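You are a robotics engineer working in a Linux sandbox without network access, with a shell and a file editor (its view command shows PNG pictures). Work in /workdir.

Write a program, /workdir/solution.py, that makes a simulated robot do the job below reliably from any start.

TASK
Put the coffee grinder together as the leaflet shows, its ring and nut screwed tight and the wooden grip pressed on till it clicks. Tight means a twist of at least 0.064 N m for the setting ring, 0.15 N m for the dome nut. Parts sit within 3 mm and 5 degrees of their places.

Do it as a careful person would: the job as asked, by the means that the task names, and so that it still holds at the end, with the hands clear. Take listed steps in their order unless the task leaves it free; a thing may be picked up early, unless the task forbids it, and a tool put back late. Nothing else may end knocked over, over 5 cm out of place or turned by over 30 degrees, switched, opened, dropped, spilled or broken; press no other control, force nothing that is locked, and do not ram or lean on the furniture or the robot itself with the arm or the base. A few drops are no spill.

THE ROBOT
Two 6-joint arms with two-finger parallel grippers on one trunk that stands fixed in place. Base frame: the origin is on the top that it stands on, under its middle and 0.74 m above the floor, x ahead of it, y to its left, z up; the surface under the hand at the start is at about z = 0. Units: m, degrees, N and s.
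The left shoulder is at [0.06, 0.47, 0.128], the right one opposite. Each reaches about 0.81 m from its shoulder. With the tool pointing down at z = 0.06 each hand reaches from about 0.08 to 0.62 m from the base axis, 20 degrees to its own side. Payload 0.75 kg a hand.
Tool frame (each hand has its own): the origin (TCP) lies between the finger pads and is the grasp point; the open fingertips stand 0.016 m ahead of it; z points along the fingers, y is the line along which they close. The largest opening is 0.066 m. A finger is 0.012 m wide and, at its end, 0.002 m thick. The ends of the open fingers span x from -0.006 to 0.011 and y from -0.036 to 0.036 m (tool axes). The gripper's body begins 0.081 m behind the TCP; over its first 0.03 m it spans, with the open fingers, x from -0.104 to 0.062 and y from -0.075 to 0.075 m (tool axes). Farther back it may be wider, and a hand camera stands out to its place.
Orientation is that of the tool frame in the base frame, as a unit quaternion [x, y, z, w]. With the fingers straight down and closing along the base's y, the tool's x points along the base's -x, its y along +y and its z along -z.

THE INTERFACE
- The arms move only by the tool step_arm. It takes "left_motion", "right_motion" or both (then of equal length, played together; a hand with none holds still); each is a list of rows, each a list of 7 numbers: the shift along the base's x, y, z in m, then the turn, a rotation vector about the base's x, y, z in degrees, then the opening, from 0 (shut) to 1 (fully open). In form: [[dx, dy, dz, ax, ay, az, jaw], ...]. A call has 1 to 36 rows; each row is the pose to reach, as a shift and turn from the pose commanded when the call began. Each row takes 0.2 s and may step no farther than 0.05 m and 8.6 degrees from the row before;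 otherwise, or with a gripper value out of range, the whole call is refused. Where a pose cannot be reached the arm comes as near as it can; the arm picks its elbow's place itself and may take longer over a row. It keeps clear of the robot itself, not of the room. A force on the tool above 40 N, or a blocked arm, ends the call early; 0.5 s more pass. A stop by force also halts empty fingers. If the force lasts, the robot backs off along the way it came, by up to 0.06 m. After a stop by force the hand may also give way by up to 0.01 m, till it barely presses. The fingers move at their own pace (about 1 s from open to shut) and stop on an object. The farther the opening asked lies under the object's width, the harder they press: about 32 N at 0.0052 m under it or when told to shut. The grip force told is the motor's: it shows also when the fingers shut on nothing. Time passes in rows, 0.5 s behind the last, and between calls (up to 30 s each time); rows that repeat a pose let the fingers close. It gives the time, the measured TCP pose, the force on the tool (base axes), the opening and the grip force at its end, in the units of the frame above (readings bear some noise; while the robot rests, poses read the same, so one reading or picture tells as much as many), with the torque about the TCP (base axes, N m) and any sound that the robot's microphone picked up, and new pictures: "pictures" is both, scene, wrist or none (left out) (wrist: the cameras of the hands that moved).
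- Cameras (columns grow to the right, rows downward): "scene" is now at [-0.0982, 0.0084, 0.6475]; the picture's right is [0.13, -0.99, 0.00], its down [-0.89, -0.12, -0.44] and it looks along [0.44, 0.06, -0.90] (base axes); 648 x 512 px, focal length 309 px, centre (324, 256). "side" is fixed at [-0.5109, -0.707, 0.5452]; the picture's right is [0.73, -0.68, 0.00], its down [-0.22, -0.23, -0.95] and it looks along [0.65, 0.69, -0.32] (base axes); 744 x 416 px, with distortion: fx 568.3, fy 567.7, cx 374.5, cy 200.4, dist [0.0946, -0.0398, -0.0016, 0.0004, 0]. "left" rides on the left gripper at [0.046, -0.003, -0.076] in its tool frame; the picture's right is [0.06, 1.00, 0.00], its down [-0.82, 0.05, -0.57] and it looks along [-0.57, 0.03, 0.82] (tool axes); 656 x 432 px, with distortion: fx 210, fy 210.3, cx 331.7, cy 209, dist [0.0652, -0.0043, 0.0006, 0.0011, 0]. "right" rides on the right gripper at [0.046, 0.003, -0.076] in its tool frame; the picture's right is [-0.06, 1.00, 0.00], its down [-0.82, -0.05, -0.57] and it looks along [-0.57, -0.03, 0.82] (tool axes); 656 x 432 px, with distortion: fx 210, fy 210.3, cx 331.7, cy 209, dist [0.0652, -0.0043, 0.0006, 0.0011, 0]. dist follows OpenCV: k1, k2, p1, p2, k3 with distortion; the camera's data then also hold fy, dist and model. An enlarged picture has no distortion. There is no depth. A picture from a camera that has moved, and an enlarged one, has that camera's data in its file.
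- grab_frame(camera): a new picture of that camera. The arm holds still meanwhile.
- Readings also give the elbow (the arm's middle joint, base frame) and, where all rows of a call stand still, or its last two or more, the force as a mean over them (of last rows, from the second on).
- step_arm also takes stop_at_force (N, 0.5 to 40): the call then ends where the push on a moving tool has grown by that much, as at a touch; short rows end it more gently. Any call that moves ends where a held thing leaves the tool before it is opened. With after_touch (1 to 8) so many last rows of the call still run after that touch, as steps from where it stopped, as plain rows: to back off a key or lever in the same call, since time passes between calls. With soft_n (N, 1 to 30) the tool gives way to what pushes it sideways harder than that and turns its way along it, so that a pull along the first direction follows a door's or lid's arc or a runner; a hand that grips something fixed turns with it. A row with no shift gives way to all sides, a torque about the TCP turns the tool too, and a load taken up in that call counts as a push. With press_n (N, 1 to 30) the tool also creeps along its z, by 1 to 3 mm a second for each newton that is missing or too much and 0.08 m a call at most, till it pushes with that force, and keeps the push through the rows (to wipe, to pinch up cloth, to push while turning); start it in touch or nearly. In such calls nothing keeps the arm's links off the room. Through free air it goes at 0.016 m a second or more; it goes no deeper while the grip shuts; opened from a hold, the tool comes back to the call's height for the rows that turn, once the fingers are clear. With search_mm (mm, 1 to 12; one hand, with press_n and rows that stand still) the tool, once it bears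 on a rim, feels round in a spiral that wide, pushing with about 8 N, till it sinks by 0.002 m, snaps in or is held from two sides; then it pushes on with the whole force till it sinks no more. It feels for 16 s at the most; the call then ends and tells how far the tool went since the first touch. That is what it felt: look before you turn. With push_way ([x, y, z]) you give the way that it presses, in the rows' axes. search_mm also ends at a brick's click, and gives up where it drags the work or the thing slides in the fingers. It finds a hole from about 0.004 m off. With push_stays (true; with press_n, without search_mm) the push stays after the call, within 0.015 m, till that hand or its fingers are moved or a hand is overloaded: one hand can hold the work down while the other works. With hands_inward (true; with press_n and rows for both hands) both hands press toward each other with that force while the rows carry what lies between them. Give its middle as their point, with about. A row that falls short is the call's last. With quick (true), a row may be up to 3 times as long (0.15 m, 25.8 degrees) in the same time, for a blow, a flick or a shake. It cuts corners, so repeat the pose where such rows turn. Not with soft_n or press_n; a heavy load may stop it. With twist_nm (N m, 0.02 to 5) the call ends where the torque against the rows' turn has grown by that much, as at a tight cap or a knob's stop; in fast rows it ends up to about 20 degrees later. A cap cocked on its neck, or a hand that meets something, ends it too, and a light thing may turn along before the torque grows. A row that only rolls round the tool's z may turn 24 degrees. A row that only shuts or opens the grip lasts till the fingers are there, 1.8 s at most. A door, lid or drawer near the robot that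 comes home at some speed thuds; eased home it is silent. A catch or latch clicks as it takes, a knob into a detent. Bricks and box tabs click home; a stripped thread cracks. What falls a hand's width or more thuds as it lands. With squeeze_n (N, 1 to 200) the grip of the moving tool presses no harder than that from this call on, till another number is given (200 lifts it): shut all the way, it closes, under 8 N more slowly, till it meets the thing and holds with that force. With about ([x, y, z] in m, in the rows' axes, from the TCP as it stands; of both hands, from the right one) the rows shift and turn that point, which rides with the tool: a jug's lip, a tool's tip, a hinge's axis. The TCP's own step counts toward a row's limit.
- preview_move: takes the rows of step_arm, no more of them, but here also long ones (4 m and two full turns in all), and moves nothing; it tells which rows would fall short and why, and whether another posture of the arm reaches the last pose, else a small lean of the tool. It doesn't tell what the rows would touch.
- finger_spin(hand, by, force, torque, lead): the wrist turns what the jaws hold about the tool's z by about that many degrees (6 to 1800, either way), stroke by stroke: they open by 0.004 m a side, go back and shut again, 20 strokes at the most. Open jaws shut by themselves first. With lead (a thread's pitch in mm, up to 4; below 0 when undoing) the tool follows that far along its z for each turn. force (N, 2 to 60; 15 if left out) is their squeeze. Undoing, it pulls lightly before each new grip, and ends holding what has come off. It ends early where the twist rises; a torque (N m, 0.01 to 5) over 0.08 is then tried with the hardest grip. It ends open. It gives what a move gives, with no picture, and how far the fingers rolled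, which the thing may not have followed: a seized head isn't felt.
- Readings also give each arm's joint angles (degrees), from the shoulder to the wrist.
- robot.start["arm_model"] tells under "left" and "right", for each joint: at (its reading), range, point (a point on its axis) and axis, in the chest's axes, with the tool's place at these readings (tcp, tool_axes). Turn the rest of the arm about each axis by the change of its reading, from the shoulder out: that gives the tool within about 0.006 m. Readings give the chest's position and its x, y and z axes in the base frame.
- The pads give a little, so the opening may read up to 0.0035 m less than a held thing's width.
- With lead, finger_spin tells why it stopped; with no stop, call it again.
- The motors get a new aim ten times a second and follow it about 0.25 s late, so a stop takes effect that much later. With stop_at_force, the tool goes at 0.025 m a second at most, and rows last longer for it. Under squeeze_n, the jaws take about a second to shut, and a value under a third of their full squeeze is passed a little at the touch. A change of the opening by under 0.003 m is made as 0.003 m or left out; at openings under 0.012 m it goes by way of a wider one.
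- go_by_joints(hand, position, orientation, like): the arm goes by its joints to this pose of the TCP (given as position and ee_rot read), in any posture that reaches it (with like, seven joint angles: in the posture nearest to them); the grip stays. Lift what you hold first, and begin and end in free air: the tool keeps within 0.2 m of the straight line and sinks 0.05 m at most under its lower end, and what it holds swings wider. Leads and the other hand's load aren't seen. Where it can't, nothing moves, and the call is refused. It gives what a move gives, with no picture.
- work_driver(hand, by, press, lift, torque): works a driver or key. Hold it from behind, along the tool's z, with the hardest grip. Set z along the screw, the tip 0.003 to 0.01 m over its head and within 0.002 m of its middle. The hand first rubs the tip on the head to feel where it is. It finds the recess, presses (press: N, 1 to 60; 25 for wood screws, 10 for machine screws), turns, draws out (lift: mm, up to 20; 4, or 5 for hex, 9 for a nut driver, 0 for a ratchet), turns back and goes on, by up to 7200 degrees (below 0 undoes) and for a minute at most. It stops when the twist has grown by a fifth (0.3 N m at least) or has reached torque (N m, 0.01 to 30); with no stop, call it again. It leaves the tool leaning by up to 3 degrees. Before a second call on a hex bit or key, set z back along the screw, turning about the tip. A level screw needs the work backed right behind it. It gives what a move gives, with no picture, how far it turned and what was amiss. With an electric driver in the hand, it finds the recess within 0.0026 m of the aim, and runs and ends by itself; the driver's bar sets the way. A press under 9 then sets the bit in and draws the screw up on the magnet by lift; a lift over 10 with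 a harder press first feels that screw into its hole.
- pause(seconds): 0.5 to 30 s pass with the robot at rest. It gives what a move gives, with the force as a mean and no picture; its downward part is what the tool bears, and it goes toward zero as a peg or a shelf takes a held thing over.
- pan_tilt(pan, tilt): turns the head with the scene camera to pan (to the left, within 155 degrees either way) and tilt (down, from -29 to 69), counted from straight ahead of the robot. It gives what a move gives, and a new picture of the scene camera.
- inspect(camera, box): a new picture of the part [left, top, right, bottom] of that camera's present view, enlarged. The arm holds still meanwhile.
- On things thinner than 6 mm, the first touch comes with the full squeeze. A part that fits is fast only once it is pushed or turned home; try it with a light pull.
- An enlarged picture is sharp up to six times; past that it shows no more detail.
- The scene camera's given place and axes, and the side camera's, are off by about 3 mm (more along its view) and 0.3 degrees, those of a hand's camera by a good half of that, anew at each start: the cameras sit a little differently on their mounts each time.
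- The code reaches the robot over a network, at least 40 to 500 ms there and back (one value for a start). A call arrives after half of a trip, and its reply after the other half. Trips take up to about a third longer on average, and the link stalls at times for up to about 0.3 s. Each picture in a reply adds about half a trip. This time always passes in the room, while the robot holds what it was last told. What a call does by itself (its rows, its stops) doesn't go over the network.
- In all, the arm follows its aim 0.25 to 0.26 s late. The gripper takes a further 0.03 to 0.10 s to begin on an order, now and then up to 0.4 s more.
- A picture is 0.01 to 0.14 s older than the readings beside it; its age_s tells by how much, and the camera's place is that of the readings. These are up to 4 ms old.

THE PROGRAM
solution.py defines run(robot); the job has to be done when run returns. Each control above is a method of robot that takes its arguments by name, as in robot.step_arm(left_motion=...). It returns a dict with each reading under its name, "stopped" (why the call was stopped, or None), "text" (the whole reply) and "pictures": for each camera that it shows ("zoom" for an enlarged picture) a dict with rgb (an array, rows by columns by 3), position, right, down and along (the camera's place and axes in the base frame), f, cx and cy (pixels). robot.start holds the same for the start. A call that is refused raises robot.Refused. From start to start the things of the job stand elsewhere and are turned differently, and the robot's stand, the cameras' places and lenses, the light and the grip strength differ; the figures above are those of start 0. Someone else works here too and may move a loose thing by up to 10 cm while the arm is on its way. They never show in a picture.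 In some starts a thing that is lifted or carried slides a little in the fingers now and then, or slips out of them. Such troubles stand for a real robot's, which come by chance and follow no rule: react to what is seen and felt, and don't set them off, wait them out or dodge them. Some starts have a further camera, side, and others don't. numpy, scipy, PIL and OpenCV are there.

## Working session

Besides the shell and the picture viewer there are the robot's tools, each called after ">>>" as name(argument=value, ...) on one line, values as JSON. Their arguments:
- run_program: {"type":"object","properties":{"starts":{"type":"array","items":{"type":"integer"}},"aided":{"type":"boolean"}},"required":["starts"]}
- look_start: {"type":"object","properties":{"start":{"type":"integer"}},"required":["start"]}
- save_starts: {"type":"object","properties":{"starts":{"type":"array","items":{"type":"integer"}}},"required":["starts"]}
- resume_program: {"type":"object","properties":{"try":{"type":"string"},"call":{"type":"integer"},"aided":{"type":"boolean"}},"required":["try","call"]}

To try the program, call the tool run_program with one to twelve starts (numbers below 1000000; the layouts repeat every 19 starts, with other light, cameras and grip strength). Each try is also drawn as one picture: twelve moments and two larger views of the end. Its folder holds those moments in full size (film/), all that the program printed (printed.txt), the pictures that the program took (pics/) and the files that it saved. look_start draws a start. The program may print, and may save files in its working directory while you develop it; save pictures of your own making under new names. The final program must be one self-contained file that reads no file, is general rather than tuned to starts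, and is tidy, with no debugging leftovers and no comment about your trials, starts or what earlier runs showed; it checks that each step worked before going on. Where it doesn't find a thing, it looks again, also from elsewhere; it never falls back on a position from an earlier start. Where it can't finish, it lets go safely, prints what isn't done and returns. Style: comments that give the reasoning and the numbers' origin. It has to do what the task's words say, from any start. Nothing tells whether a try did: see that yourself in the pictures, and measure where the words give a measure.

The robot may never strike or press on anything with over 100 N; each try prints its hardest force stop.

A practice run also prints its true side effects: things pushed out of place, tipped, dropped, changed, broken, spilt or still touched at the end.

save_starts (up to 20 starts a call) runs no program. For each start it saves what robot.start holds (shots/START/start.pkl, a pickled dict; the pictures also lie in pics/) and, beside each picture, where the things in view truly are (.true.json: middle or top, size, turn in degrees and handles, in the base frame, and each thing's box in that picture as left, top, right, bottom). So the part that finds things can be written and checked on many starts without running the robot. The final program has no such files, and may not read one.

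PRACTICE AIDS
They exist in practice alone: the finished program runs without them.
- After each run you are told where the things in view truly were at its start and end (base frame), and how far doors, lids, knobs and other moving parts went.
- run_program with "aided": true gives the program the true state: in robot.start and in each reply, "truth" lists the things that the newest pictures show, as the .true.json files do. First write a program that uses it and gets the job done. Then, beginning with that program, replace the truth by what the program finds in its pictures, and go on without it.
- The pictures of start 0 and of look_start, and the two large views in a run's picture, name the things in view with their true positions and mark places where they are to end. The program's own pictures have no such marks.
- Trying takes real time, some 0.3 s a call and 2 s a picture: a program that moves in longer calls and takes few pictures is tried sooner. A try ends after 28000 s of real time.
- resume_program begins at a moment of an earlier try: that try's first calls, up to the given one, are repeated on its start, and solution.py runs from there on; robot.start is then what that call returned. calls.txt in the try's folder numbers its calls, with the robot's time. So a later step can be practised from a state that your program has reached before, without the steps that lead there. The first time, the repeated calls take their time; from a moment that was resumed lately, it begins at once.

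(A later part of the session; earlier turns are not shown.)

```bash
cd /workdir/runs; awk '/===== ring burr/{f=1} f' 031_start89/log.txt | grep -v "fit scene\|checkpoint" | cut -c1-210 | head -40; grep -c "meet the robot" 031_*/log.txt | tr '\n' ' '
```

```text
[147|216] ===== ring burr in
[147|216] -- put_on ring burr
[147|216] -- close_on left hand ring burr
[147|216]    grasp lean 0 facing 88
[148|222]   >> step_arm None left hand out of reach, approached as far as the arm can: row 21 (row 21: the arm would meet the robot's body; short by 0.012 m and 2.0 degrees)
[148|222]   move l n=30 at [183.8 708.6 305.1] miss [ 65.7  93.7 246.7] [-0.9 -2.8 -0.8] F [1.2, 3.0, 2.4] w 61.9
[148|222] TROUBLE the left hand was stopped on its way
[148|222] -- back_off
[150|225]   move l n=6 at [241.5 670.1 298.2] miss [ 0.2 -0.8 -0.5] [ 0.1  0.2 -0.1] F [-0.2, 2.2, 0.8] w 61.9
[150|225] -- survey
[174|226] -- look_closely
[174|226]    place [ 18. 815.  23.] {ring burr}
[175|242]   >> step_arm None left hand out of reach, approached as far as the arm can: row 4 (row 4: the arm would meet the robot's body; short by 0.027 m and 5.0 degrees)
[175|242]   move l n=11 at [190.4 737.7 225.6] miss [151.1 -30.9 132.3] [ -1.2  -1.5 -40.2] F [0.6, 0.1, 2.6] w 66.0
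[175|242] TROUBLE the left hand was stopped on its way
[175|242] -- look_closely
[175|242]    place [118. 615.  10.] {ring burr}
[177|248]   move l n=15 at [168.3 616.6  81.2] miss [1.1 1.  1.2] [ 0.4 -0.5 -0.1] F [-0.9, 0.5, -1.0] w 66.0
[178|248]   fit left ring burr 0.76 chi 0 sd 3.1 d [0.1 1.2 0.6] [ 0.   0.  -0.1] f0178_9_l_burr.jpg
[178|248]   fit left ring burr 0.77 chi 0 sd 3.1 d [0.1 1.2 0.6] [ 0.  -0.1  0.1] f0178_0_l_burr.jpg
[178|248]   fit left ring burr 0.82 chi 3 sd 3.1 d [0.1 1.2 0.6] [ 0.1 -5.9  8.5] f0178_1_l_burr.jpg
[178|248]   fit left ring burr 0.73 chi 5 sd 3.2 d [0.1 1.2 0.3] [  1.2 -54.4  78. ] f0178_2_l_burr.jpg
[178|248]   fit left ring burr 0.74 chi 0 sd 3.2 d [0.1 1.2 0.3] [ 0.3 -2.1  2.9] f0178_3_l_burr.jpg
[178|248]   fit left ring burr 0.73 chi 3 sd 3.2 d [0.1 1.2 0.3] [ -0.4  44.8 -64.3] f0178_4_l_burr.jpg
[178|248] -- accept left hand
[178|248]    accept ring burr 0.82 121 tilt 0
[179|248]   fit left ring burr 0.83 chi 3 sd 3.1 d [0.  1.2 0.4] [ 0.1 -5.7  8.2] f0179_5_l_burr.jpg
[179|248] ring burr: believed [118.3 615.3   0.1] yaw 47.5 lean 0.0 | true(179) [118. 615.   0.] yaw -133.0 tilt 0 top 0.024
[179|248] -- put_down
[179|248] -- put_on ring burr
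[179|248] -- close_on left hand ring burr
[179|248]    grasp lean 0 facing 47
[181|256]   >> step_arm None left hand out of reach, approached as far as the arm can: row 1 (row 1: the arm would meet the robot's body; short by 0.003 m and 6.0 degrees)
[181|256]   move l n=34 at [182.9 713.  299. ] miss [ 63.6  98.8 240.4] [-1.7 -2.8 24.1] F [0.4, -1.1, -1.4] w 61.9
[181|256] TROUBLE the left hand was stopped on its way
[181|256] -- back_off
[183|259]   move l n=4 at [240.7 669.6 298.1] miss [-1.  -1.2 -0.5] [-0.   0.1  0.2] F [-0.2, -1.6, -3.1] w 61.9
[183|259] -- survey
[207|260] -- look_closely
[207|260]    place [ 20. 815.  23.] {ring burr}
031_start105/log.txt:0 031_start87/log.txt:0 031_start88/log.txt:0 031_start89/log.txt:9 031_start90/log.txt:0 031_start91/log.txt:0 031_start93/log.txt:0 031_start94/log.txt:0 031_start95/log.txt:0 031_start96/log.txt:0 031_start98/log.txt:0 031_start99/log.txt:0 
```

```bash
cd /workdir/runs; awk '/===== crank on/{f=1} f' 031_start98/log.txt | grep -v "fit scene\|checkpoint" | cut -c1-170 | head -30; echo; grep -B12 -A6 TROUBLE 031_start94/log.txt | cut -c1-170; echo; grep -B14 -A3 TROUBLE 031_start96/log.txt | cut -c1-170
```

```text
[426|704] ===== crank on
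[428|716]   move r n=37 at [ 219.9 -677.   302.6] miss [-0.3  0.5  3.2] [-0.6 -0.5 -0.3] F [0.3, -0.7, 0.7] w 25.8
[430|724]   move l n=28 at [227.7  85.2 198.2] miss [ 0.7 -1.3 -2. ] [ 0.2 -0.   0.1] F [1.1, -5.6, 1.3] w 66.1
[431|724]   fit left grinder body 0.96 chi 0 sd 0.3 d [-0.  -0.1 -0. ] [ 0. -0.  0.] f0431_5_l_body.jpg
[432|724]   fit left burr shaft 0.82 chi 2 sd 0.3 d [ 0.2 -0.1  0. ] [-0.1  1.4 -2.1] f0432_6_l_shaft.jpg
[432|724] -- put_on crank burr shaft
[432|724] -- close_on right hand crank
[432|724]    grasp lean 30 facing -176
[434|733]   move l n=28 at [233.  672.6 299.7] miss [ 0.8 -1.  -0.2] [ 0.2 -0.2  0.1] F [-0.7, -0.3, -1.1] w 66.1
[434|733] TROUBLE the right hand finds no free way
[434|733] -- back_off
[434|733] -- survey
[441|748] -- put_down
[443|758]   move l n=28 at [226.3  87.7 198.2] miss [-0.6  0.9 -2. ] [0.3 0.2 0.1] F [0.2, -1.9, -0.5] w 66.1
[444|758]   fit left grinder body 0.93 chi 1 sd 0.3 d [ 0.  -0.2 -0.1] [-0.   0.  -0.1] f0444_2_l_body.jpg
[445|758]   fit left burr shaft 0.84 chi 2 sd 0.3 d [ 0.2 -0.1  0. ] [-0.1 -1.5  2.1] f0445_3_l_shaft.jpg
[445|758] -- put_on crank burr shaft
[445|758] -- close_on right hand crank
[445|758]    grasp lean -30 facing 8
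[447|768]   move l n=28 at [231.7 674.  301.7] miss [-0.7  0.5  1.8] [ 0.2 -0.2  0.1] F [1.8, 1.8, 1.7] w 66.1
[447|768] TROUBLE the right hand finds no free way
[447|768] -- back_off
[447|768] -- survey
[454|776] -- put_down
[456|786]   move l n=28 at [227.3  86.6 198.4] miss [ 0.2 -0.3 -1.7] [ 0.2 -0.   0.1] F [1.4, -3.1, 1.2] w 66.1
[457|786]   fit left grinder body 0.91 chi 1 sd 0.3 d [-0.1 -0.1 -0. ] [ 0.  0. -0.] f0457_9_l_body.jpg
[458|786]   fit left burr shaft 0.87 chi 1 sd 0.3 d [ 0.  -0.1 -0. ] [-0.1  0.8 -1.1] f0458_0_l_shaft.jpg
[458|786] -- put_on crank burr shaft
[458|786] -- close_on right hand crank
[458|786]    grasp lean 30 facing -176

[65|111]   move l n=2 at [337.3  43.6 101.6] miss [ 0.3  0.2 -1.2] [0.1 0.1 0.3] F [-3.2, 3.3, -2.5] w 48.0
[66|111]   fit left grinder body 0.90 chi 1 sd 0.3 d [-0.2 -0.   0. ] [-0.  -0.  -0.1] f0066_6_l_body.jpg
[67|113]   move l n=2 at [336.4  44.3  81.7] miss [-0.6  1.  -0.1] [ 0.   0.1 -0.1] F [-3.0, 4.6, -2.9] w 48.0
[68|114]   move l n=1 at [338.4  41.4  79.4] miss [ 1.3 -1.9 -0.5] [-0.3 -0.1 -0.1] F [3.0, -5.3, 0.2] w 48.0
[69|116]   move l n=1 at [337.3  44.3  77.7] miss [ 0.3  0.8 -2.1] [ 0.3  0.1 -0.1] F [-0.8, 0.4, -0.8] w 48.0
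[70|117]   move l n=1 at [338.9  42.3  79.6] miss [ 1.8 -1.  -0.4] [-0.2 -0.2  0.3] F [3.1, -4.6, 1.3] w 48.0
[71|119]   move l n=1 at [338.   43.5  79.5] miss [ 0.9  0.1 -0.4] [ 0.1 -0.1  0. ] F [0.6, 0.8, -0.6] w 48.0
[72|120] grinder body: believed [314.5  77.3  -0.3] yaw 34.2 lean 0.3 | true(72) [314.  76.   0.] yaw 34.0 tilt 0 top 0.098
[73|122]   move l n=6 at [347.5  56.7  79.1] miss [-0.7 -1.6  0.2] [-0.2  0.  -2.5] F [-0.9, 1.5, -0.4] w 34.0
[74|122]   fit left grinder body 0.90 chi 3 sd 4.4 d [-1.1  1.8  1.2] [-0.  -2.7  3.4] f0074_7_l_body.jpg
[75|126]   move l n=8 at [342.3  75.4  79.2] miss [-1.8 -2.7  0.4] [-0.2 -0.2 -2.7] F [0.6, -3.2, 1.7] w 34.2
[76|126]   fit left grinder body 0.86 chi 1 sd 3.3 d [-0.7 -0.3  0.1] [ 0.3 -0.5 -0.1] f0076_8_l_body.jpg
[76|126] TROUBLE the left hand cannot go straight there
[76|126] -- back_off
[78|129]   move l n=4 at [343.9  76.1 120. ] miss [-0.9 -1.   0.8] [-0.  -0.1  0.2] F [-1.8, 2.6, -2.6] w 44.2
[80|137]   move l n=26 at [220.1 693.3 302.6] miss [-1.1 -0.4  3.8] [ 0.5 -0.2  0.2] F [-0.2, 0.5, 0.8] w 44.2
[80|137] -- survey
[82|138]   fit scene grinder body 0.90 chi 0 sd 5.6 d [-0.6  0.1 -0.1] [-0.7 -0.1 -0. ] f0082_9_s_body.jpg
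[83|138]   fit scene parts board 0.75 chi 0 sd 0.9 d [ 0.  0. -0.] [ 0.  0. -0.] f0083_0_s_board.jpg

[652|1220]   turn 185 -> -34.5 lag -0.00 T -0.01 F [0.4, 1.7, 7.5] at [272.2  72.6 186.1] w 0.0 21.6
[653|1221]   turn 3 -> -32.5 lag 1.05 T 0.04 F [-2.8, 5.9, -1.4] at [271.7  73.  186.1] w 0.0 21.7
[654|1222]   turn 3 -> -29.1 lag 0.62 T 0.03 F [-1.7, 5.7, 3.1] at [271.7  73.1 186.1] w 0.0 21.4
[655|1223]   turn 3 -> -26.5 lag 1.07 T 0.04 F [-1.0, 4.0, 3.3] at [271.9  73.4 186.3] w 0.0 21.1
[656|1224]   turn 3 -> -23.5 lag 1.02 T 0.01 F [-0.7, 4.3, 3.4] at [271.9  73.5 186.3] w 0.0 21.5
[658|1230]   turn 163 -> 139.8 lag 1.20 T 0.08 F [-5.3, 14.4, -1.0] at [272.7  77.4 190.6] w 0.0 21.8
[658|1230]    not tight 140
[662|1243]   move l n=35 at [264.7  56.6 189.4] miss [-14.4 -10.3   4.1] [-1.9  0.9 -2.6] F [-3.9, -11.3, 2.9] w 35.6
[663|1243]   fit left dome nut 0.14 chi 1 sd 0.5 d [-0.  -0.7  0.3] [-0.1 -0.  -0. ] f0663_8_l_nut.jpg
[664|1245]   move l n=2 at [264.3  56.4 189.3] miss [-15.3 -10.    5.7] [-1.9  1.  -2.3] F [-7.3, -8.4, 4.2] w 35.6
[665|1246]   move l n=1 at [264.6  56.3 189.2] miss [-15.  -10.1   5.6] [-1.9  0.8 -1.9] F [-5.4, -15.8, 12.5] w 35.2
[666|1248]   move l n=1 at [264.7  56.7 189.3] miss [-14.9  -9.7   5.7] [-1.7  0.8 -1.9] F [-7.7, -10.0, 7.4] w 35.4
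[667|1250]   move l n=1 at [265.   57.  189.3] miss [-14.7  -9.4   5.7] [-1.7  0.6 -1.7] F [-8.1, -13.2, 12.5] w 35.0
[668|1251]   move l n=1 at [264.8  57.4 189.8] miss [-14.8  -9.    6.2] [-1.5  0.8 -2.1] F [-10.1, -7.8, 5.5] w 35.4
[669|1253] TROUBLE the fingers missed the dome nut
[669|1253] -- back_off
[671|1256]   move l n=4 at [278.6  67.7 217.7] miss [  8.3   6.5 -11.3] [2.2 0.3 1.9] F [-1.7, 3.6, -3.5] w 10.0
[673|1259]   move r n=4 at [356.1 -37.2 168.6] miss [  3.2  -4.5 -11. ] [-1.7  0.  -0.2] F [4.6, 2.5, -0.4] w 31.0
```

```bash
cd /workdir/runs; awk '/===== dome nut tight/{f=1} f' 031_start96/log.txt | grep -v "fit scene\|checkpoint" | cut -c1-165 | head -75
```

```text
[517|921] ===== dome nut tight
[519|928]   move l n=22 at [228.3 673.3 300.1] miss [-1.9 -3.7  1.7] [ 0.2 -0.4  0.1] F [-0.9, -1.4, -2.2] w 33.2
[521|940]   move r n=38 at [336.1 -36.  168.3] miss [-0.7  1.4 -3. ] [-0.2  0.3  0.2] F [2.7, 2.6, -0.8] w 40.2
[521|940] -- see_crank right hand
[522|940]   fit right crank 0.29 chi 4 sd 1.0 d [-0.1 -0.2 -0.3] [ 2.7 -8.2 -8. ] f0522_5_r_crank.jpg
[523|940]   fit right crank 0.30 chi 2 sd 1.0 d [-0.5 -0.  -0.1] [ 0.4 -7.9 -7.7] f0523_6_r_crank.jpg
[524|940]   fit right crank 0.73 chi 4 sd 1.0 d [-0.1 -1.2 -1. ] [-0.4 -7.9 -8.5] f0524_7_r_crank.jpg
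[524|940] crank: believed [280.2  68.1 170.5] yaw -50.3 lean 12.2 | true(524) [287.1  66.1 150. ] yaw -50.0 tilt 12 top 0.199
[525|944]   move r n=5 at [334.3   6.6 158.1] miss [ 2.3 -0.4  2.5] [ 0.1 -0.6 -0.2] F [1.8, 0.9, -0.4] w 40.2
[526|946]   move r n=1 at [330.9   5.2 153.5] miss [-1.1 -1.8 -2.2] [-0.3  0.2 -0.2] F [-2.3, -2.8, -1.2] w 40.2
[527|947]   move r n=1 at [331.7   6.1 155.1] miss [-0.2 -0.8 -0.6] [0.1 0.  0.1] F [-2.2, -2.2, -0.2] w 40.2
[529|951]   move r n=3 at [332.6   5.9 167.2] miss [-0.  -0.2 -5.3] [-0.7 -0.   0.1] F [-0.7, -1.8, -1.4] w 21.0
[530|952]   move r n=2 at [332.9   6.4 173. ] miss [ 0.2  0.4 -5.1] [-0.3  0.4  0.2] F [1.5, 1.2, -2.6] w 21.0
[530|952] -- screw_down left hand dome nut
[532|961]   move l n=34 at [279.7  65.5 220.5] miss [-1.1  0.2  1.3] [-0.   0.1 -0.2] F [-1.6, 3.6, -2.2] w 36.2
[533|961]   fit left grinder body 0.92 chi 2 sd 0.3 d [-0.2 -0.2  0. ] [0. 0. 0.] f0533_8_l_body.jpg
[534|961]   fit left dome nut 0.32 chi 0 sd 0.4 d [-0.1 -0.  -0. ] [-0.1  0.   0. ] f0534_9_l_nut.jpg
[535|964]   move l n=4 at [281.9  66.  188.2] miss [ 1.5 -0.   0. ] [-0.1 -0.2  0. ] F [0.6, 0.6, -0.9] w 36.2
[536|966]   move l n=1 at [280.2  65.8 187.3] miss [-0.1 -0.2 -0.9] [-0.   0.1  0. ] F [-1.2, 1.5, -2.8] w 36.2
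[538|968] -- wind left hand
[540|978]   turn 280 -> 139.7 lag 0.29 T 0.08 F [-0.6, -0.5, 0.3] at [280.8  68.4 186.8] w 23.2 29.6
[540|978]    not tight 140
[543|989]   move l n=35 at [280.5  65.9 188.6] miss [ 0.1 -0.2 -0.6] [ 0.1  0.1 -0.1] F [1.7, -2.5, 1.4] w 35.2
[544|989]   fit left dome nut 0.61 chi 2 sd 0.5 d [ 0.4  0.5 -0.3] [ 0.  -0.1 -0.1] f0544_0_l_nut.jpg
[545|990]   move l n=1 at [280.6  65.5 185.1] miss [ 1.  -1.3 -2.8] [-0.   0.1 -0. ] F [1.6, -2.5, 0.6] w 35.2
[546|992]   move l n=1 at [280.1  66.7 188.2] miss [ 0.4 -0.1  0.3] [-0.1  0.  -0. ] F [-0.5, 1.5, -1.7] w 35.2
[548|994] -- wind left hand
[550|1005]   turn 280 -> 139.6 lag 0.30 T 0.06 F [1.6, -3.1, 3.5] at [280.2  69.  187.5] w 23.2 28.7
[550|1005]    not tight 140
[553|1016]   move l n=35 at [279.7  66.8 189.2] miss [-0.   0.   0.3] [-0.  -0.1  0.1] F [1.1, -3.1, 0.7] w 35.2
[554|1016]   fit left dome nut 0.61 chi 2 sd 0.5 d [ 0.4  0.6 -0.1] [ 0.1 -0.1 -0.1] f0554_1_l_nut.jpg
[555|1018]   move l n=1 at [280.1  66.2 188.6] miss [ 0.4 -0.8  1.1] [-0.2 -0.2  0. ] F [3.0, -3.7, 3.5] w 35.2
[556|1019]   move l n=1 at [278.8  67.5 186.6] miss [-0.8  0.5 -0.9] [0.1 0.2 0. ] F [2.5, -4.2, 1.1] w 35.2
[557|1021]   move l n=1 at [279.4  67.9 186.6] miss [-0.3  0.8 -0.9] [0.2 0.  0. ] F [1.6, -2.0, 0.6] w 35.2
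[559|1023] -- wind left hand
[561|1033]   turn 280 -> 139.5 lag 0.57 T 0.05 F [0.7, -1.7, -0.5] at [280.   69.6 186. ] w 23.2 29.5
[561|1033]    not tight 139
[564|1043]   move l n=35 at [279.   67.7 188.2] miss [-0.6  0.6 -0.3] [0.1 0.1 0. ] F [1.3, -2.4, 0.4] w 35.2
[565|1043]   fit left dome nut 0.61 chi 2 sd 0.5 d [0.2 0.7 0. ] [ 0.2 -0.  -0. ] f0565_2_l_nut.jpg
[566|1045]   move l n=1 at [280.9  67.4 188.4] miss [1.  0.3 1.3] [-0.1 -0.1 -0. ] F [1.9, -1.9, 0.2] w 35.2
[567|1047]   move l n=1 at [280.6  67.2 188.3] miss [0.7 0.1 1.2] [-0.1 -0.1 -0.1] F [0.9, -2.9, 1.1] w 35.2
[568|1048]   move l n=1 at [280.   66.7 188. ] miss [ 0.1 -0.4  0.9] [ 0.  -0.1 -0.1] F [2.6, -2.2, 1.9] w 35.2
[570|1050] -- wind left hand
[572|1060]   turn 280 -> 139.3 lag 0.38 T 0.05 F [1.8, -3.6, 3.0] at [280.5  68.8 186.9] w 23.2 29.4
[572|1060]    not tight 139
[575|1071]   move l n=35 at [280.6  67.9 188.2] miss [0.7 0.8 0.1] [0.1 0.  0. ] F [-0.3, -0.1, -1.2] w 35.2
[576|1071]   fit left dome nut 0.62 chi 1 sd 0.5 d [0.4 0.2 0. ] [ 0.1 -0.1 -0. ] f0576_3_l_nut.jpg
[577|1073]   move l n=1 at [280.5  67.8 188.3] miss [0.8 0.9 1.9] [0.1 0.  0.1] F [1.3, -2.1, 1.1] w 35.2
[578|1074]   move l n=1 at [279.5  67.  187.8] miss [-0.2  0.1  1.4] [-0.1  0.   0.1] F [1.4, -3.5, 1.5] w 35.2
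[579|1076]   move l n=1 at [279.7  67.9 184.5] miss [-0.   1.  -1.9] [ 0.2  0.  -0. ] F [0.4, 0.7, -1.3] w 35.2
[580|1077]   move l n=1 at [279.4  67.8 186.1] miss [-0.3  0.9 -0.3] [0.1 0.1 0.1] F [-2.4, 4.3, -2.7] w 35.2
[581|1079]   move l n=1 at [279.6  66.8 186.6] miss [-0.1 -0.1  0.2] [-0. -0. -0.] F [0.3, 0.4, -0.5] w 35.2
[583|1081] -- wind left hand
[585|1091]   turn 280 -> 139.7 lag 0.19 T 0.03 F [0.8, -0.7, 1.6] at [280.1  68.8 185.5] w 23.2 28.9
[585|1091]    not tight 140
[588|1102]   move l n=35 at [280.6  66.7 186.8] miss [ 0.9 -0.3 -0.6] [ 0.1 -0.1  0.1] F [0.5, -1.1, 0.7] w 35.2
[589|1102]   fit left dome nut 0.61 chi 2 sd 0.5 d [0.6 0.1 0.1] [ 0.1 -0.1 -0.1] f0589_4_l_nut.jpg
[590|1104]   move l n=1 at [279.5  66.  184.4] miss [-0.  -0.8 -1.2] [-0. -0.  0.] F [1.1, -0.9, -1.5] w 35.2
[591|1105]   move l n=1 at [279.3  66.6 185.1] miss [-0.2 -0.2 -0.5] [0.1 0.1 0. ] F [-1.3, 1.6, -2.9] w 35.2
[593|1107] -- wind left hand
[595|1117]   turn 280 -> 139.5 lag 0.47 T 0.05 F [1.1, -2.2, 0.0] at [280.1  69.1 184.5] w 23.2 29.4
[595|1117]    not tight 140
[598|1127]   move l n=35 at [279.1  66.4 186.8] miss [-0.4 -0.4  0.2] [-0.   0.1 -0.1] F [3.1, -4.2, 1.9] w 35.2
[599|1127]   fit left dome nut 0.62 chi 2 sd 0.5 d [0.4 0.4 0.1] [ 0.1 -0.1 -0. ] f0599_5_l_nut.jpg
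[600|1129]   move l n=1 at [279.8  67.6 185.2] miss [0.1 0.5 0.2] [-0.1  0.  -0. ] F [2.2, -3.2, 0.5] w 35.2
[602|1132] -- wind left hand
[604|1143]   turn 280 -> 139.6 lag 0.31 T 0.05 F [-1.2, 1.0, 0.7] at [279.9  70.  184.2] w 23.2 28.9
[604|1143]    not tight 140
[607|1153]   move l n=36 at [278.5  67.6 186.1] miss [-1.2  0.5  0.1] [-0.  -0.  -0.1] F [0.3, 0.5, -1.5] w 35.2
[608|1153]   fit left dome nut 0.60 chi 2 sd 0.5 d [0.4 0.6 0.1] [ 0.2 -0.1 -0. ] f0608_6_l_nut.jpg
[609|1155]   move l n=1 at [278.8  67.1 186.1] miss [-0.8 -0.1  1.7] [-0.1 -0.1 -0.1] F [-1.5, 2.4, -1.5] w 35.2
[610|1157]   move l n=1 at [280.   66.5 185.1] miss [ 0.3 -0.6  0.7] [-0.3 -0.3 -0. ] F [-0.5, 1.9, -2.1] w 35.2
[612|1159] -- wind left hand
[614|1172]   turn 280 -> 138.9 lag 0.94 T 0.09 F [-1.3, 0.1, -0.1] at [281.   69.4 184.3] w 23.2 29.2
[614|1172]    not tight 139
```

```bash
cd /workdir/runs; awk '/===== dome nut tight/{f=1} f' 031_start96/log.txt | grep -v "fit scene.*chi [0-9] sd [01]\|checkpoint" | cut -c1-165 | sed -n '76,108p;121,175p'; ls 031_start96/film
```

```text
[617|1182]   move l n=35 at [280.   66.8 184.1] miss [ 0.4 -0.4 -1.3] [ 0.1 -0.1 -0. ] F [1.9, -4.5, 1.7] w 35.2
[618|1182]   fit left dome nut 0.55 chi 5 sd 0.5 d [0.7 0.8 0. ] [ 0.2 -0.1 -0.1] f0618_7_l_nut.jpg
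[619|1184]   move l n=1 at [279.9  66.8 184.5] miss [ 0.4 -0.6  0.5] [-0.  -0.2 -0.1] F [-0.4, 0.7, -2.0] w 35.2
[621|1186] -- wind left hand
[622|1188]   >> step_arm stopped in row 3 (left hand): the torque grew by the amount asked; the commanded pose is now the measured one 
[622|1188]   turn 280 -> -131.5 lag -0.00 T -0.07 F [1.3, -2.6, 3.8] at [279.   67.3 184.1] w 23.2 29.3
[623|1188]   turn 3 -> -129.7 lag 1.18 T 0.07 F [-0.3, 1.9, -0.1] at [279.   67.4 184.1] w 23.2 28.7
[624|1190]   turn 3 -> -126.4 lag 0.86 T 0.06 F [-1.8, 3.7, -0.3] at [279.   67.5 184.2] w 23.2 29.0
[625|1191]   turn 3 -> -123.4 lag 0.89 T 0.12 F [2.0, -4.7, 3.8] at [279.   67.5 184.1] w 23.2 29.1
[626|1192]   turn 3 -> -120.7 lag 1.15 T 0.06 F [-1.3, 1.9, -0.1] at [279.   67.6 184.1] w 23.2 28.9
[627|1193]   turn 3 -> -117.5 lag 1.04 T 0.10 F [-1.7, 2.1, 0.9] at [278.9  67.6 184.2] w 23.2 29.1
[628|1194]   turn 3 -> -114.5 lag 0.95 T 0.14 F [0.4, -2.2, 3.6] at [278.9  67.6 184.1] w 23.2 28.2
[629|1195]   turn 3 -> -111.2 lag 0.74 T 0.13 F [-2.4, 2.2, 1.2] at [278.8  67.6 184.1] w 23.2 29.2
[630|1196]   turn 3 -> -108.5 lag 1.01 T 0.14 F [-0.5, 1.1, -0.1] at [278.8  67.8 184.1] w 23.2 28.6
[631|1197]   turn 3 -> -105.6 lag 1.09 T 0.14 F [-0.6, 1.9, 0.0] at [278.8  67.7 184.1] w 23.2 29.0
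[632|1198]   turn 3 -> -102.4 lag 0.90 T 0.17 F [-1.9, 3.2, 0.0] at [278.6  67.9 184. ] w 23.2 29.0
[633|1199]   turn 3 -> -99.7 lag 1.22 T 0.17 F [-3.0, 5.1, -0.3] at [278.6  67.9 184. ] w 23.2 28.9
[634|1200]   turn 3 -> -96.6 lag 1.07 T 0.13 F [-2.5, 2.3, -0.5] at [278.6  68.  184. ] w 23.2 29.1
[635|1201]   turn 3 -> -93.4 lag 0.89 T 0.18 F [0.5, -0.4, 1.2] at [278.7  68.  184. ] w 23.2 28.5
[636|1202]   turn 3 -> -90.4 lag 0.93 T 0.17 F [-2.5, 4.1, -0.2] at [278.6  68.2 184.1] w 23.2 28.9
[637|1204]   turn 3 -> -87.8 lag 1.33 T 0.17 F [-2.7, 4.8, 0.5] at [278.5  68.2 184.1] w 23.2 29.1
[638|1205]   turn 3 -> -84.4 lag 0.94 T 0.22 F [-3.4, 5.3, -0.3] at [278.5  68.3 184.1] w 23.2 29.0
[639|1206]   turn 3 -> -81.3 lag 0.74 T 0.21 F [-1.2, 0.7, 0.9] at [278.5  68.4 184.1] w 23.2 29.1
[640|1207]   turn 3 -> -78.6 lag 1.06 T 0.20 F [-1.3, 3.0, 0.1] at [278.6  68.7 184.2] w 23.2 28.9
[641|1208]   turn 3 -> -75.1 lag 0.62 T 0.11 F [0.4, 0.0, 0.0] at [278.6  68.8 184.4] w 23.2 28.8
[642|1209]   turn 3 -> -72.9 lag 1.37 T 0.27 F [0.0, -0.4, 1.8] at [278.7  68.7 184.2] w 23.2 28.7
[643|1210]   turn 3 -> -69.7 lag 1.22 T 0.33 F [-1.2, 0.7, 2.3] at [278.5  68.6 184.1] w 23.4 29.3
[644|1211]   turn 3 -> -66.8 lag 1.30 T 0.25 F [-3.7, 5.5, -1.0] at [277.9  68.9 184.3] w 23.6 28.9
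[645|1212]   turn 3 -> -63.5 lag 0.98 T 0.29 F [-2.5, 2.9, -0.6] at [277.6  68.7 184.3] w 23.6 28.7
[646|1213]   turn 3 -> -59.1 lag -0.39 T -0.00 F [-6.9, 5.7, 1.5] at [272.6  68.3 184.6] w 17.6 28.6
[647|1214]   turn 3 -> -56.2 lag -0.32 T -0.10 F [-7.5, 8.0, -0.4] at [272.2  68.4 184.7] w 16.6 28.9
[648|1215]   turn 3 -> -54.6 lag 1.07 T 0.21 F [-7.7, 9.0, -0.8] at [272.2  68.5 184.8] w 16.6 29.2
[649|1216]   turn 3 -> -51.0 lag 0.45 T -0.00 F [-7.7, 7.9, 2.7] at [272.2  68.8 185. ] w 14.8 28.8
[664|1245]   move l n=2 at [264.3  56.4 189.3] miss [-15.3 -10.    5.7] [-1.9  1.  -2.3] F [-7.3, -8.4, 4.2] w 35.6
[665|1246]   move l n=1 at [264.6  56.3 189.2] miss [-15.  -10.1   5.6] [-1.9  0.8 -1.9] F [-5.4, -15.8, 12.5] w 35.2
[666|1248]   move l n=1 at [264.7  56.7 189.3] miss [-14.9  -9.7   5.7] [-1.7  0.8 -1.9] F [-7.7, -10.0, 7.4] w 35.4
[667|1250]   move l n=1 at [265.   57.  189.3] miss [-14.7  -9.4   5.7] [-1.7  0.6 -1.7] F [-8.1, -13.2, 12.5] w 35.0
[668|1251]   move l n=1 at [264.8  57.4 189.8] miss [-14.8  -9.    6.2] [-1.5  0.8 -2.1] F [-10.1, -7.8, 5.5] w 35.4
[669|1253] TROUBLE the fingers missed the dome nut
[669|1253] -- back_off
[671|1256]   move l n=4 at [278.6  67.7 217.7] miss [  8.3   6.5 -11.3] [2.2 0.3 1.9] F [-1.7, 3.6, -3.5] w 10.0
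[673|1259]   move r n=4 at [356.1 -37.2 168.6] miss [  3.2  -4.5 -11. ] [-1.7  0.  -0.2] F [4.6, 2.5, -0.4] w 31.0
[675|1268]   move l n=34 at [223.  677.8 299.4] miss [-7.1  0.9  1. ] [0.3 0.7 1.3] F [-1.9, -2.7, -3.3] w 10.0
[677|1282]   move r n=27 at [ 230.4 -676.1  293.1] miss [ 4.8 -0.1 -5. ] [-1.2 -2.2 -0.5] F [0.9, 1.8, -1.2] w 31.0
[677|1282] -- survey
[681|1283] -- see_crank
[682|1283] crank: believed [281.7  66.7 170.1] yaw -52.2 lean 0.6 | true(682) [287.2  66.  169. ] yaw -52.0 tilt 1 top 0.195
[683|1283] -- put_down
[685|1298]   move r n=39 at [349.1 -35.5 172.2] miss [ 1.7 -2.2 -7.1] [-1.  -0.4  0.4] F [-0.6, 0.6, -1.5] w 40.0
[685|1298] -- see_crank right hand
[686|1298]   fit right crank 0.81 chi 0 sd 1.0 d [ 0.2 -0.  -0.1] [ 0.2 -0.5  0.7] f0686_2_r_crank.jpg
[686|1298] crank: believed [281.1  67.3 169.3] yaw -52.4 lean 0.8 | true(686) [287.2  66.  169. ] yaw -52.0 tilt 1 top 0.195
[687|1301]   move r n=5 at [334.5   0.9 169.2] miss [ 3.  -2.7 -2.8] [-0.4 -0.7  0. ] F [2.6, 2.4, -0.1] w 40.0
[688|1302]   move r n=1 at [332.6   1.8 169.5] miss [ 1.1 -1.8 -2.6] [-0.2 -0.1  0. ] F [2.5, 1.3, 0.8] w 40.0
[689|1304]   move r n=1 at [332.7   2.6 170.5] miss [ 1.2 -1.  -1.6] [-0.2 -0.2 -0. ] F [3.1, 2.4, -0.2] w 40.0
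[690|1305]   move r n=1 at [331.    1.8 170.9] miss [-0.5 -1.8 -1.1] [-0.5 -0.1  0.1] F [4.3, 2.4, -1.0] w 40.0
[692|1309]   move r n=1 at [331.3   2.  170.3] miss [ 0.1 -1.5 -2.3] [-0.2  0.3  0.2] F [0.3, -1.3, 0.0] w 20.8
[693|1310]   move r n=1 at [330.9   2.5 171. ] miss [-0.4 -0.9 -3.8] [-0.4  0.2  0.1] F [1.3, 1.3, -0.1] w 20.8
[693|1310] -- screw_down left hand dome nut
[695|1320]   move l n=26 at [285.   66.7 209.5] miss [ 4.2  0.7 -4.7] [ 0.7 -0.1  1. ] F [2.2, -5.3, 3.3] w 36.0
[696|1320]   fit left grinder body 0.95 chi 2 sd 0.3 d [0.4 0.1 0.1] [ 0. -0.  0.] f0696_3_l_body.jpg
[697|1320]   fit left dome nut 0.68 chi 1 sd 0.5 d [-0.4 -0.1 -0.3] [-0.1  0.1  0.1] f0697_4_l_nut.jpg
[698|1322]   move l n=3 at [282.9  66.3 182.9] miss [ 1.9  0.7 -0.5] [ 0.2 -0.2  0.1] F [2.7, -5.0, 1.7] w 36.0
[699|1324]   move l n=1 at [281.8  65.9 182.8] miss [ 0.9  0.3 -0.6] [0.  0.1 0. ] F [0.3, -0.2, -0.1] w 36.0
[701|1326] -- wind left hand
[702|1327]   >> step_arm stopped in row 2 (left hand): the torque grew by the amount asked; the commanded pose is now the measured one 
[702|1327]   turn 280 -> -137.0 lag -0.00 T -0.28 F [0.0, -1.8, 1.1] at [281.4  66.9 182.4] w 24.8 29.3
[703|1328]   turn 3 -> -136.0 lag 2.03 T 0.07 F [-0.6, -0.2, -0.3] at [281.5  67.2 182.4] w 24.6 28.8
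[704|1329]   turn 3 -> -133.0 lag 2.01 T 0.05 F [-2.4, 3.6, 0.5] at [281.7  68.1 182.8] w 24.4 29.3
[705|1330]   turn 3 -> -129.7 lag 1.72 T -0.02 F [-2.0, 2.1, 0.3] at [281.8  67.7 182.8] w 24.2 29.1
[706|1331]   turn 3 -> -126.4 lag 1.48 T -0.07 F [-1.0, 2.8, -0.2] at [282.1  68.  182.9] w 23.8 28.7
[707|1332]   >> step_arm stopped in row 3 (left hand): the torque grew by the amount asked; the commanded pose is now the measured one 
[707|1332]   turn 266 -> -120.6 lag -0.00 T -0.23 F [2.0, -3.6, 3.3] at [282.4  68.1 182.8] w 23.2 29.0
[708|1333]   turn 3 -> -119.5 lag 1.93 T 0.22 F [-2.0, 3.0, 0.4] at [282.9  68.6 182.9] w 23.2 29.5
[709|1334]   turn 3 -> -117.1 lag 2.53 T 0.36 F [1.3, -3.7, 3.2] at [283.3  68.8 182.7] w 23.2 28.9
[710|1335]   turn 3 -> -114.9 lag 3.33 T 0.46 F [-1.4, 0.7, -0.4] at [283.6  69.  182.7] w 23.4 28.6
[710|1335]    tight -115
[713|1339]   move l n=1 at [281.3  66.4 182.7] miss [ 1.   0.3 -1.6] [ 0.6 -0.3 -0.1] F [-2.4, 4.5, -3.7] w 35.4
[714|1339]   fit left dome nut 0.55 chi 5 sd 0.5 d [-1.   0.4  0.2] [0.1 0.2 0.1] f0714_5_l_nut.jpg
[715|1341]   move l n=3 at [281.9  67.  209.3] miss [ 0.7  0.6 -1.9] [0.2 0.1 0.1] F [0.6, -0.1, -0.9] w 35.4
[717|1345]   move r n=4 at [343.6 -37.4 169. ] miss [-1.8 -2.5 -8.4] [-0.9 -0.1  0.7] F [-2.7, -0.8, -1.2] w 40.0
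[719|1358]   move r n=39 at [ 230.6 -675.5  291.1] miss [ 4.9  0.7 -7. ] [-1.5 -2.5 -0.5] F [-1.2, -0.3, 0.1] w 40.0
[719|1358] dome nut: believed [281.   67.3 177.3] yaw 136.5 lean 0.0 | true(719) [287.  66. 178.] yaw 170.0 tilt 1 top 0.197
[719|1358] ===== wooden grip on
[719|1358] -- put_on wooden grip crank
[719|1358] -- close_on left hand wooden grip
[719|1358]    grasp lean 15 facing -119
[722|1370]   move l n=40 at [428.4  72.   61.9] miss [ 1.9  1.6 -3. ] [0.4 0.1 0.1] F [4.6, -2.9, 0.7] w 46.4
00_0s.png
01_42s.png
02_100s.png
03_175s.png
04_277s.png
05_383s.png
06_597s.png
07_778s.png
08_958s.png
09_1182s.png
10_1285s.png
11_1526s.png
```

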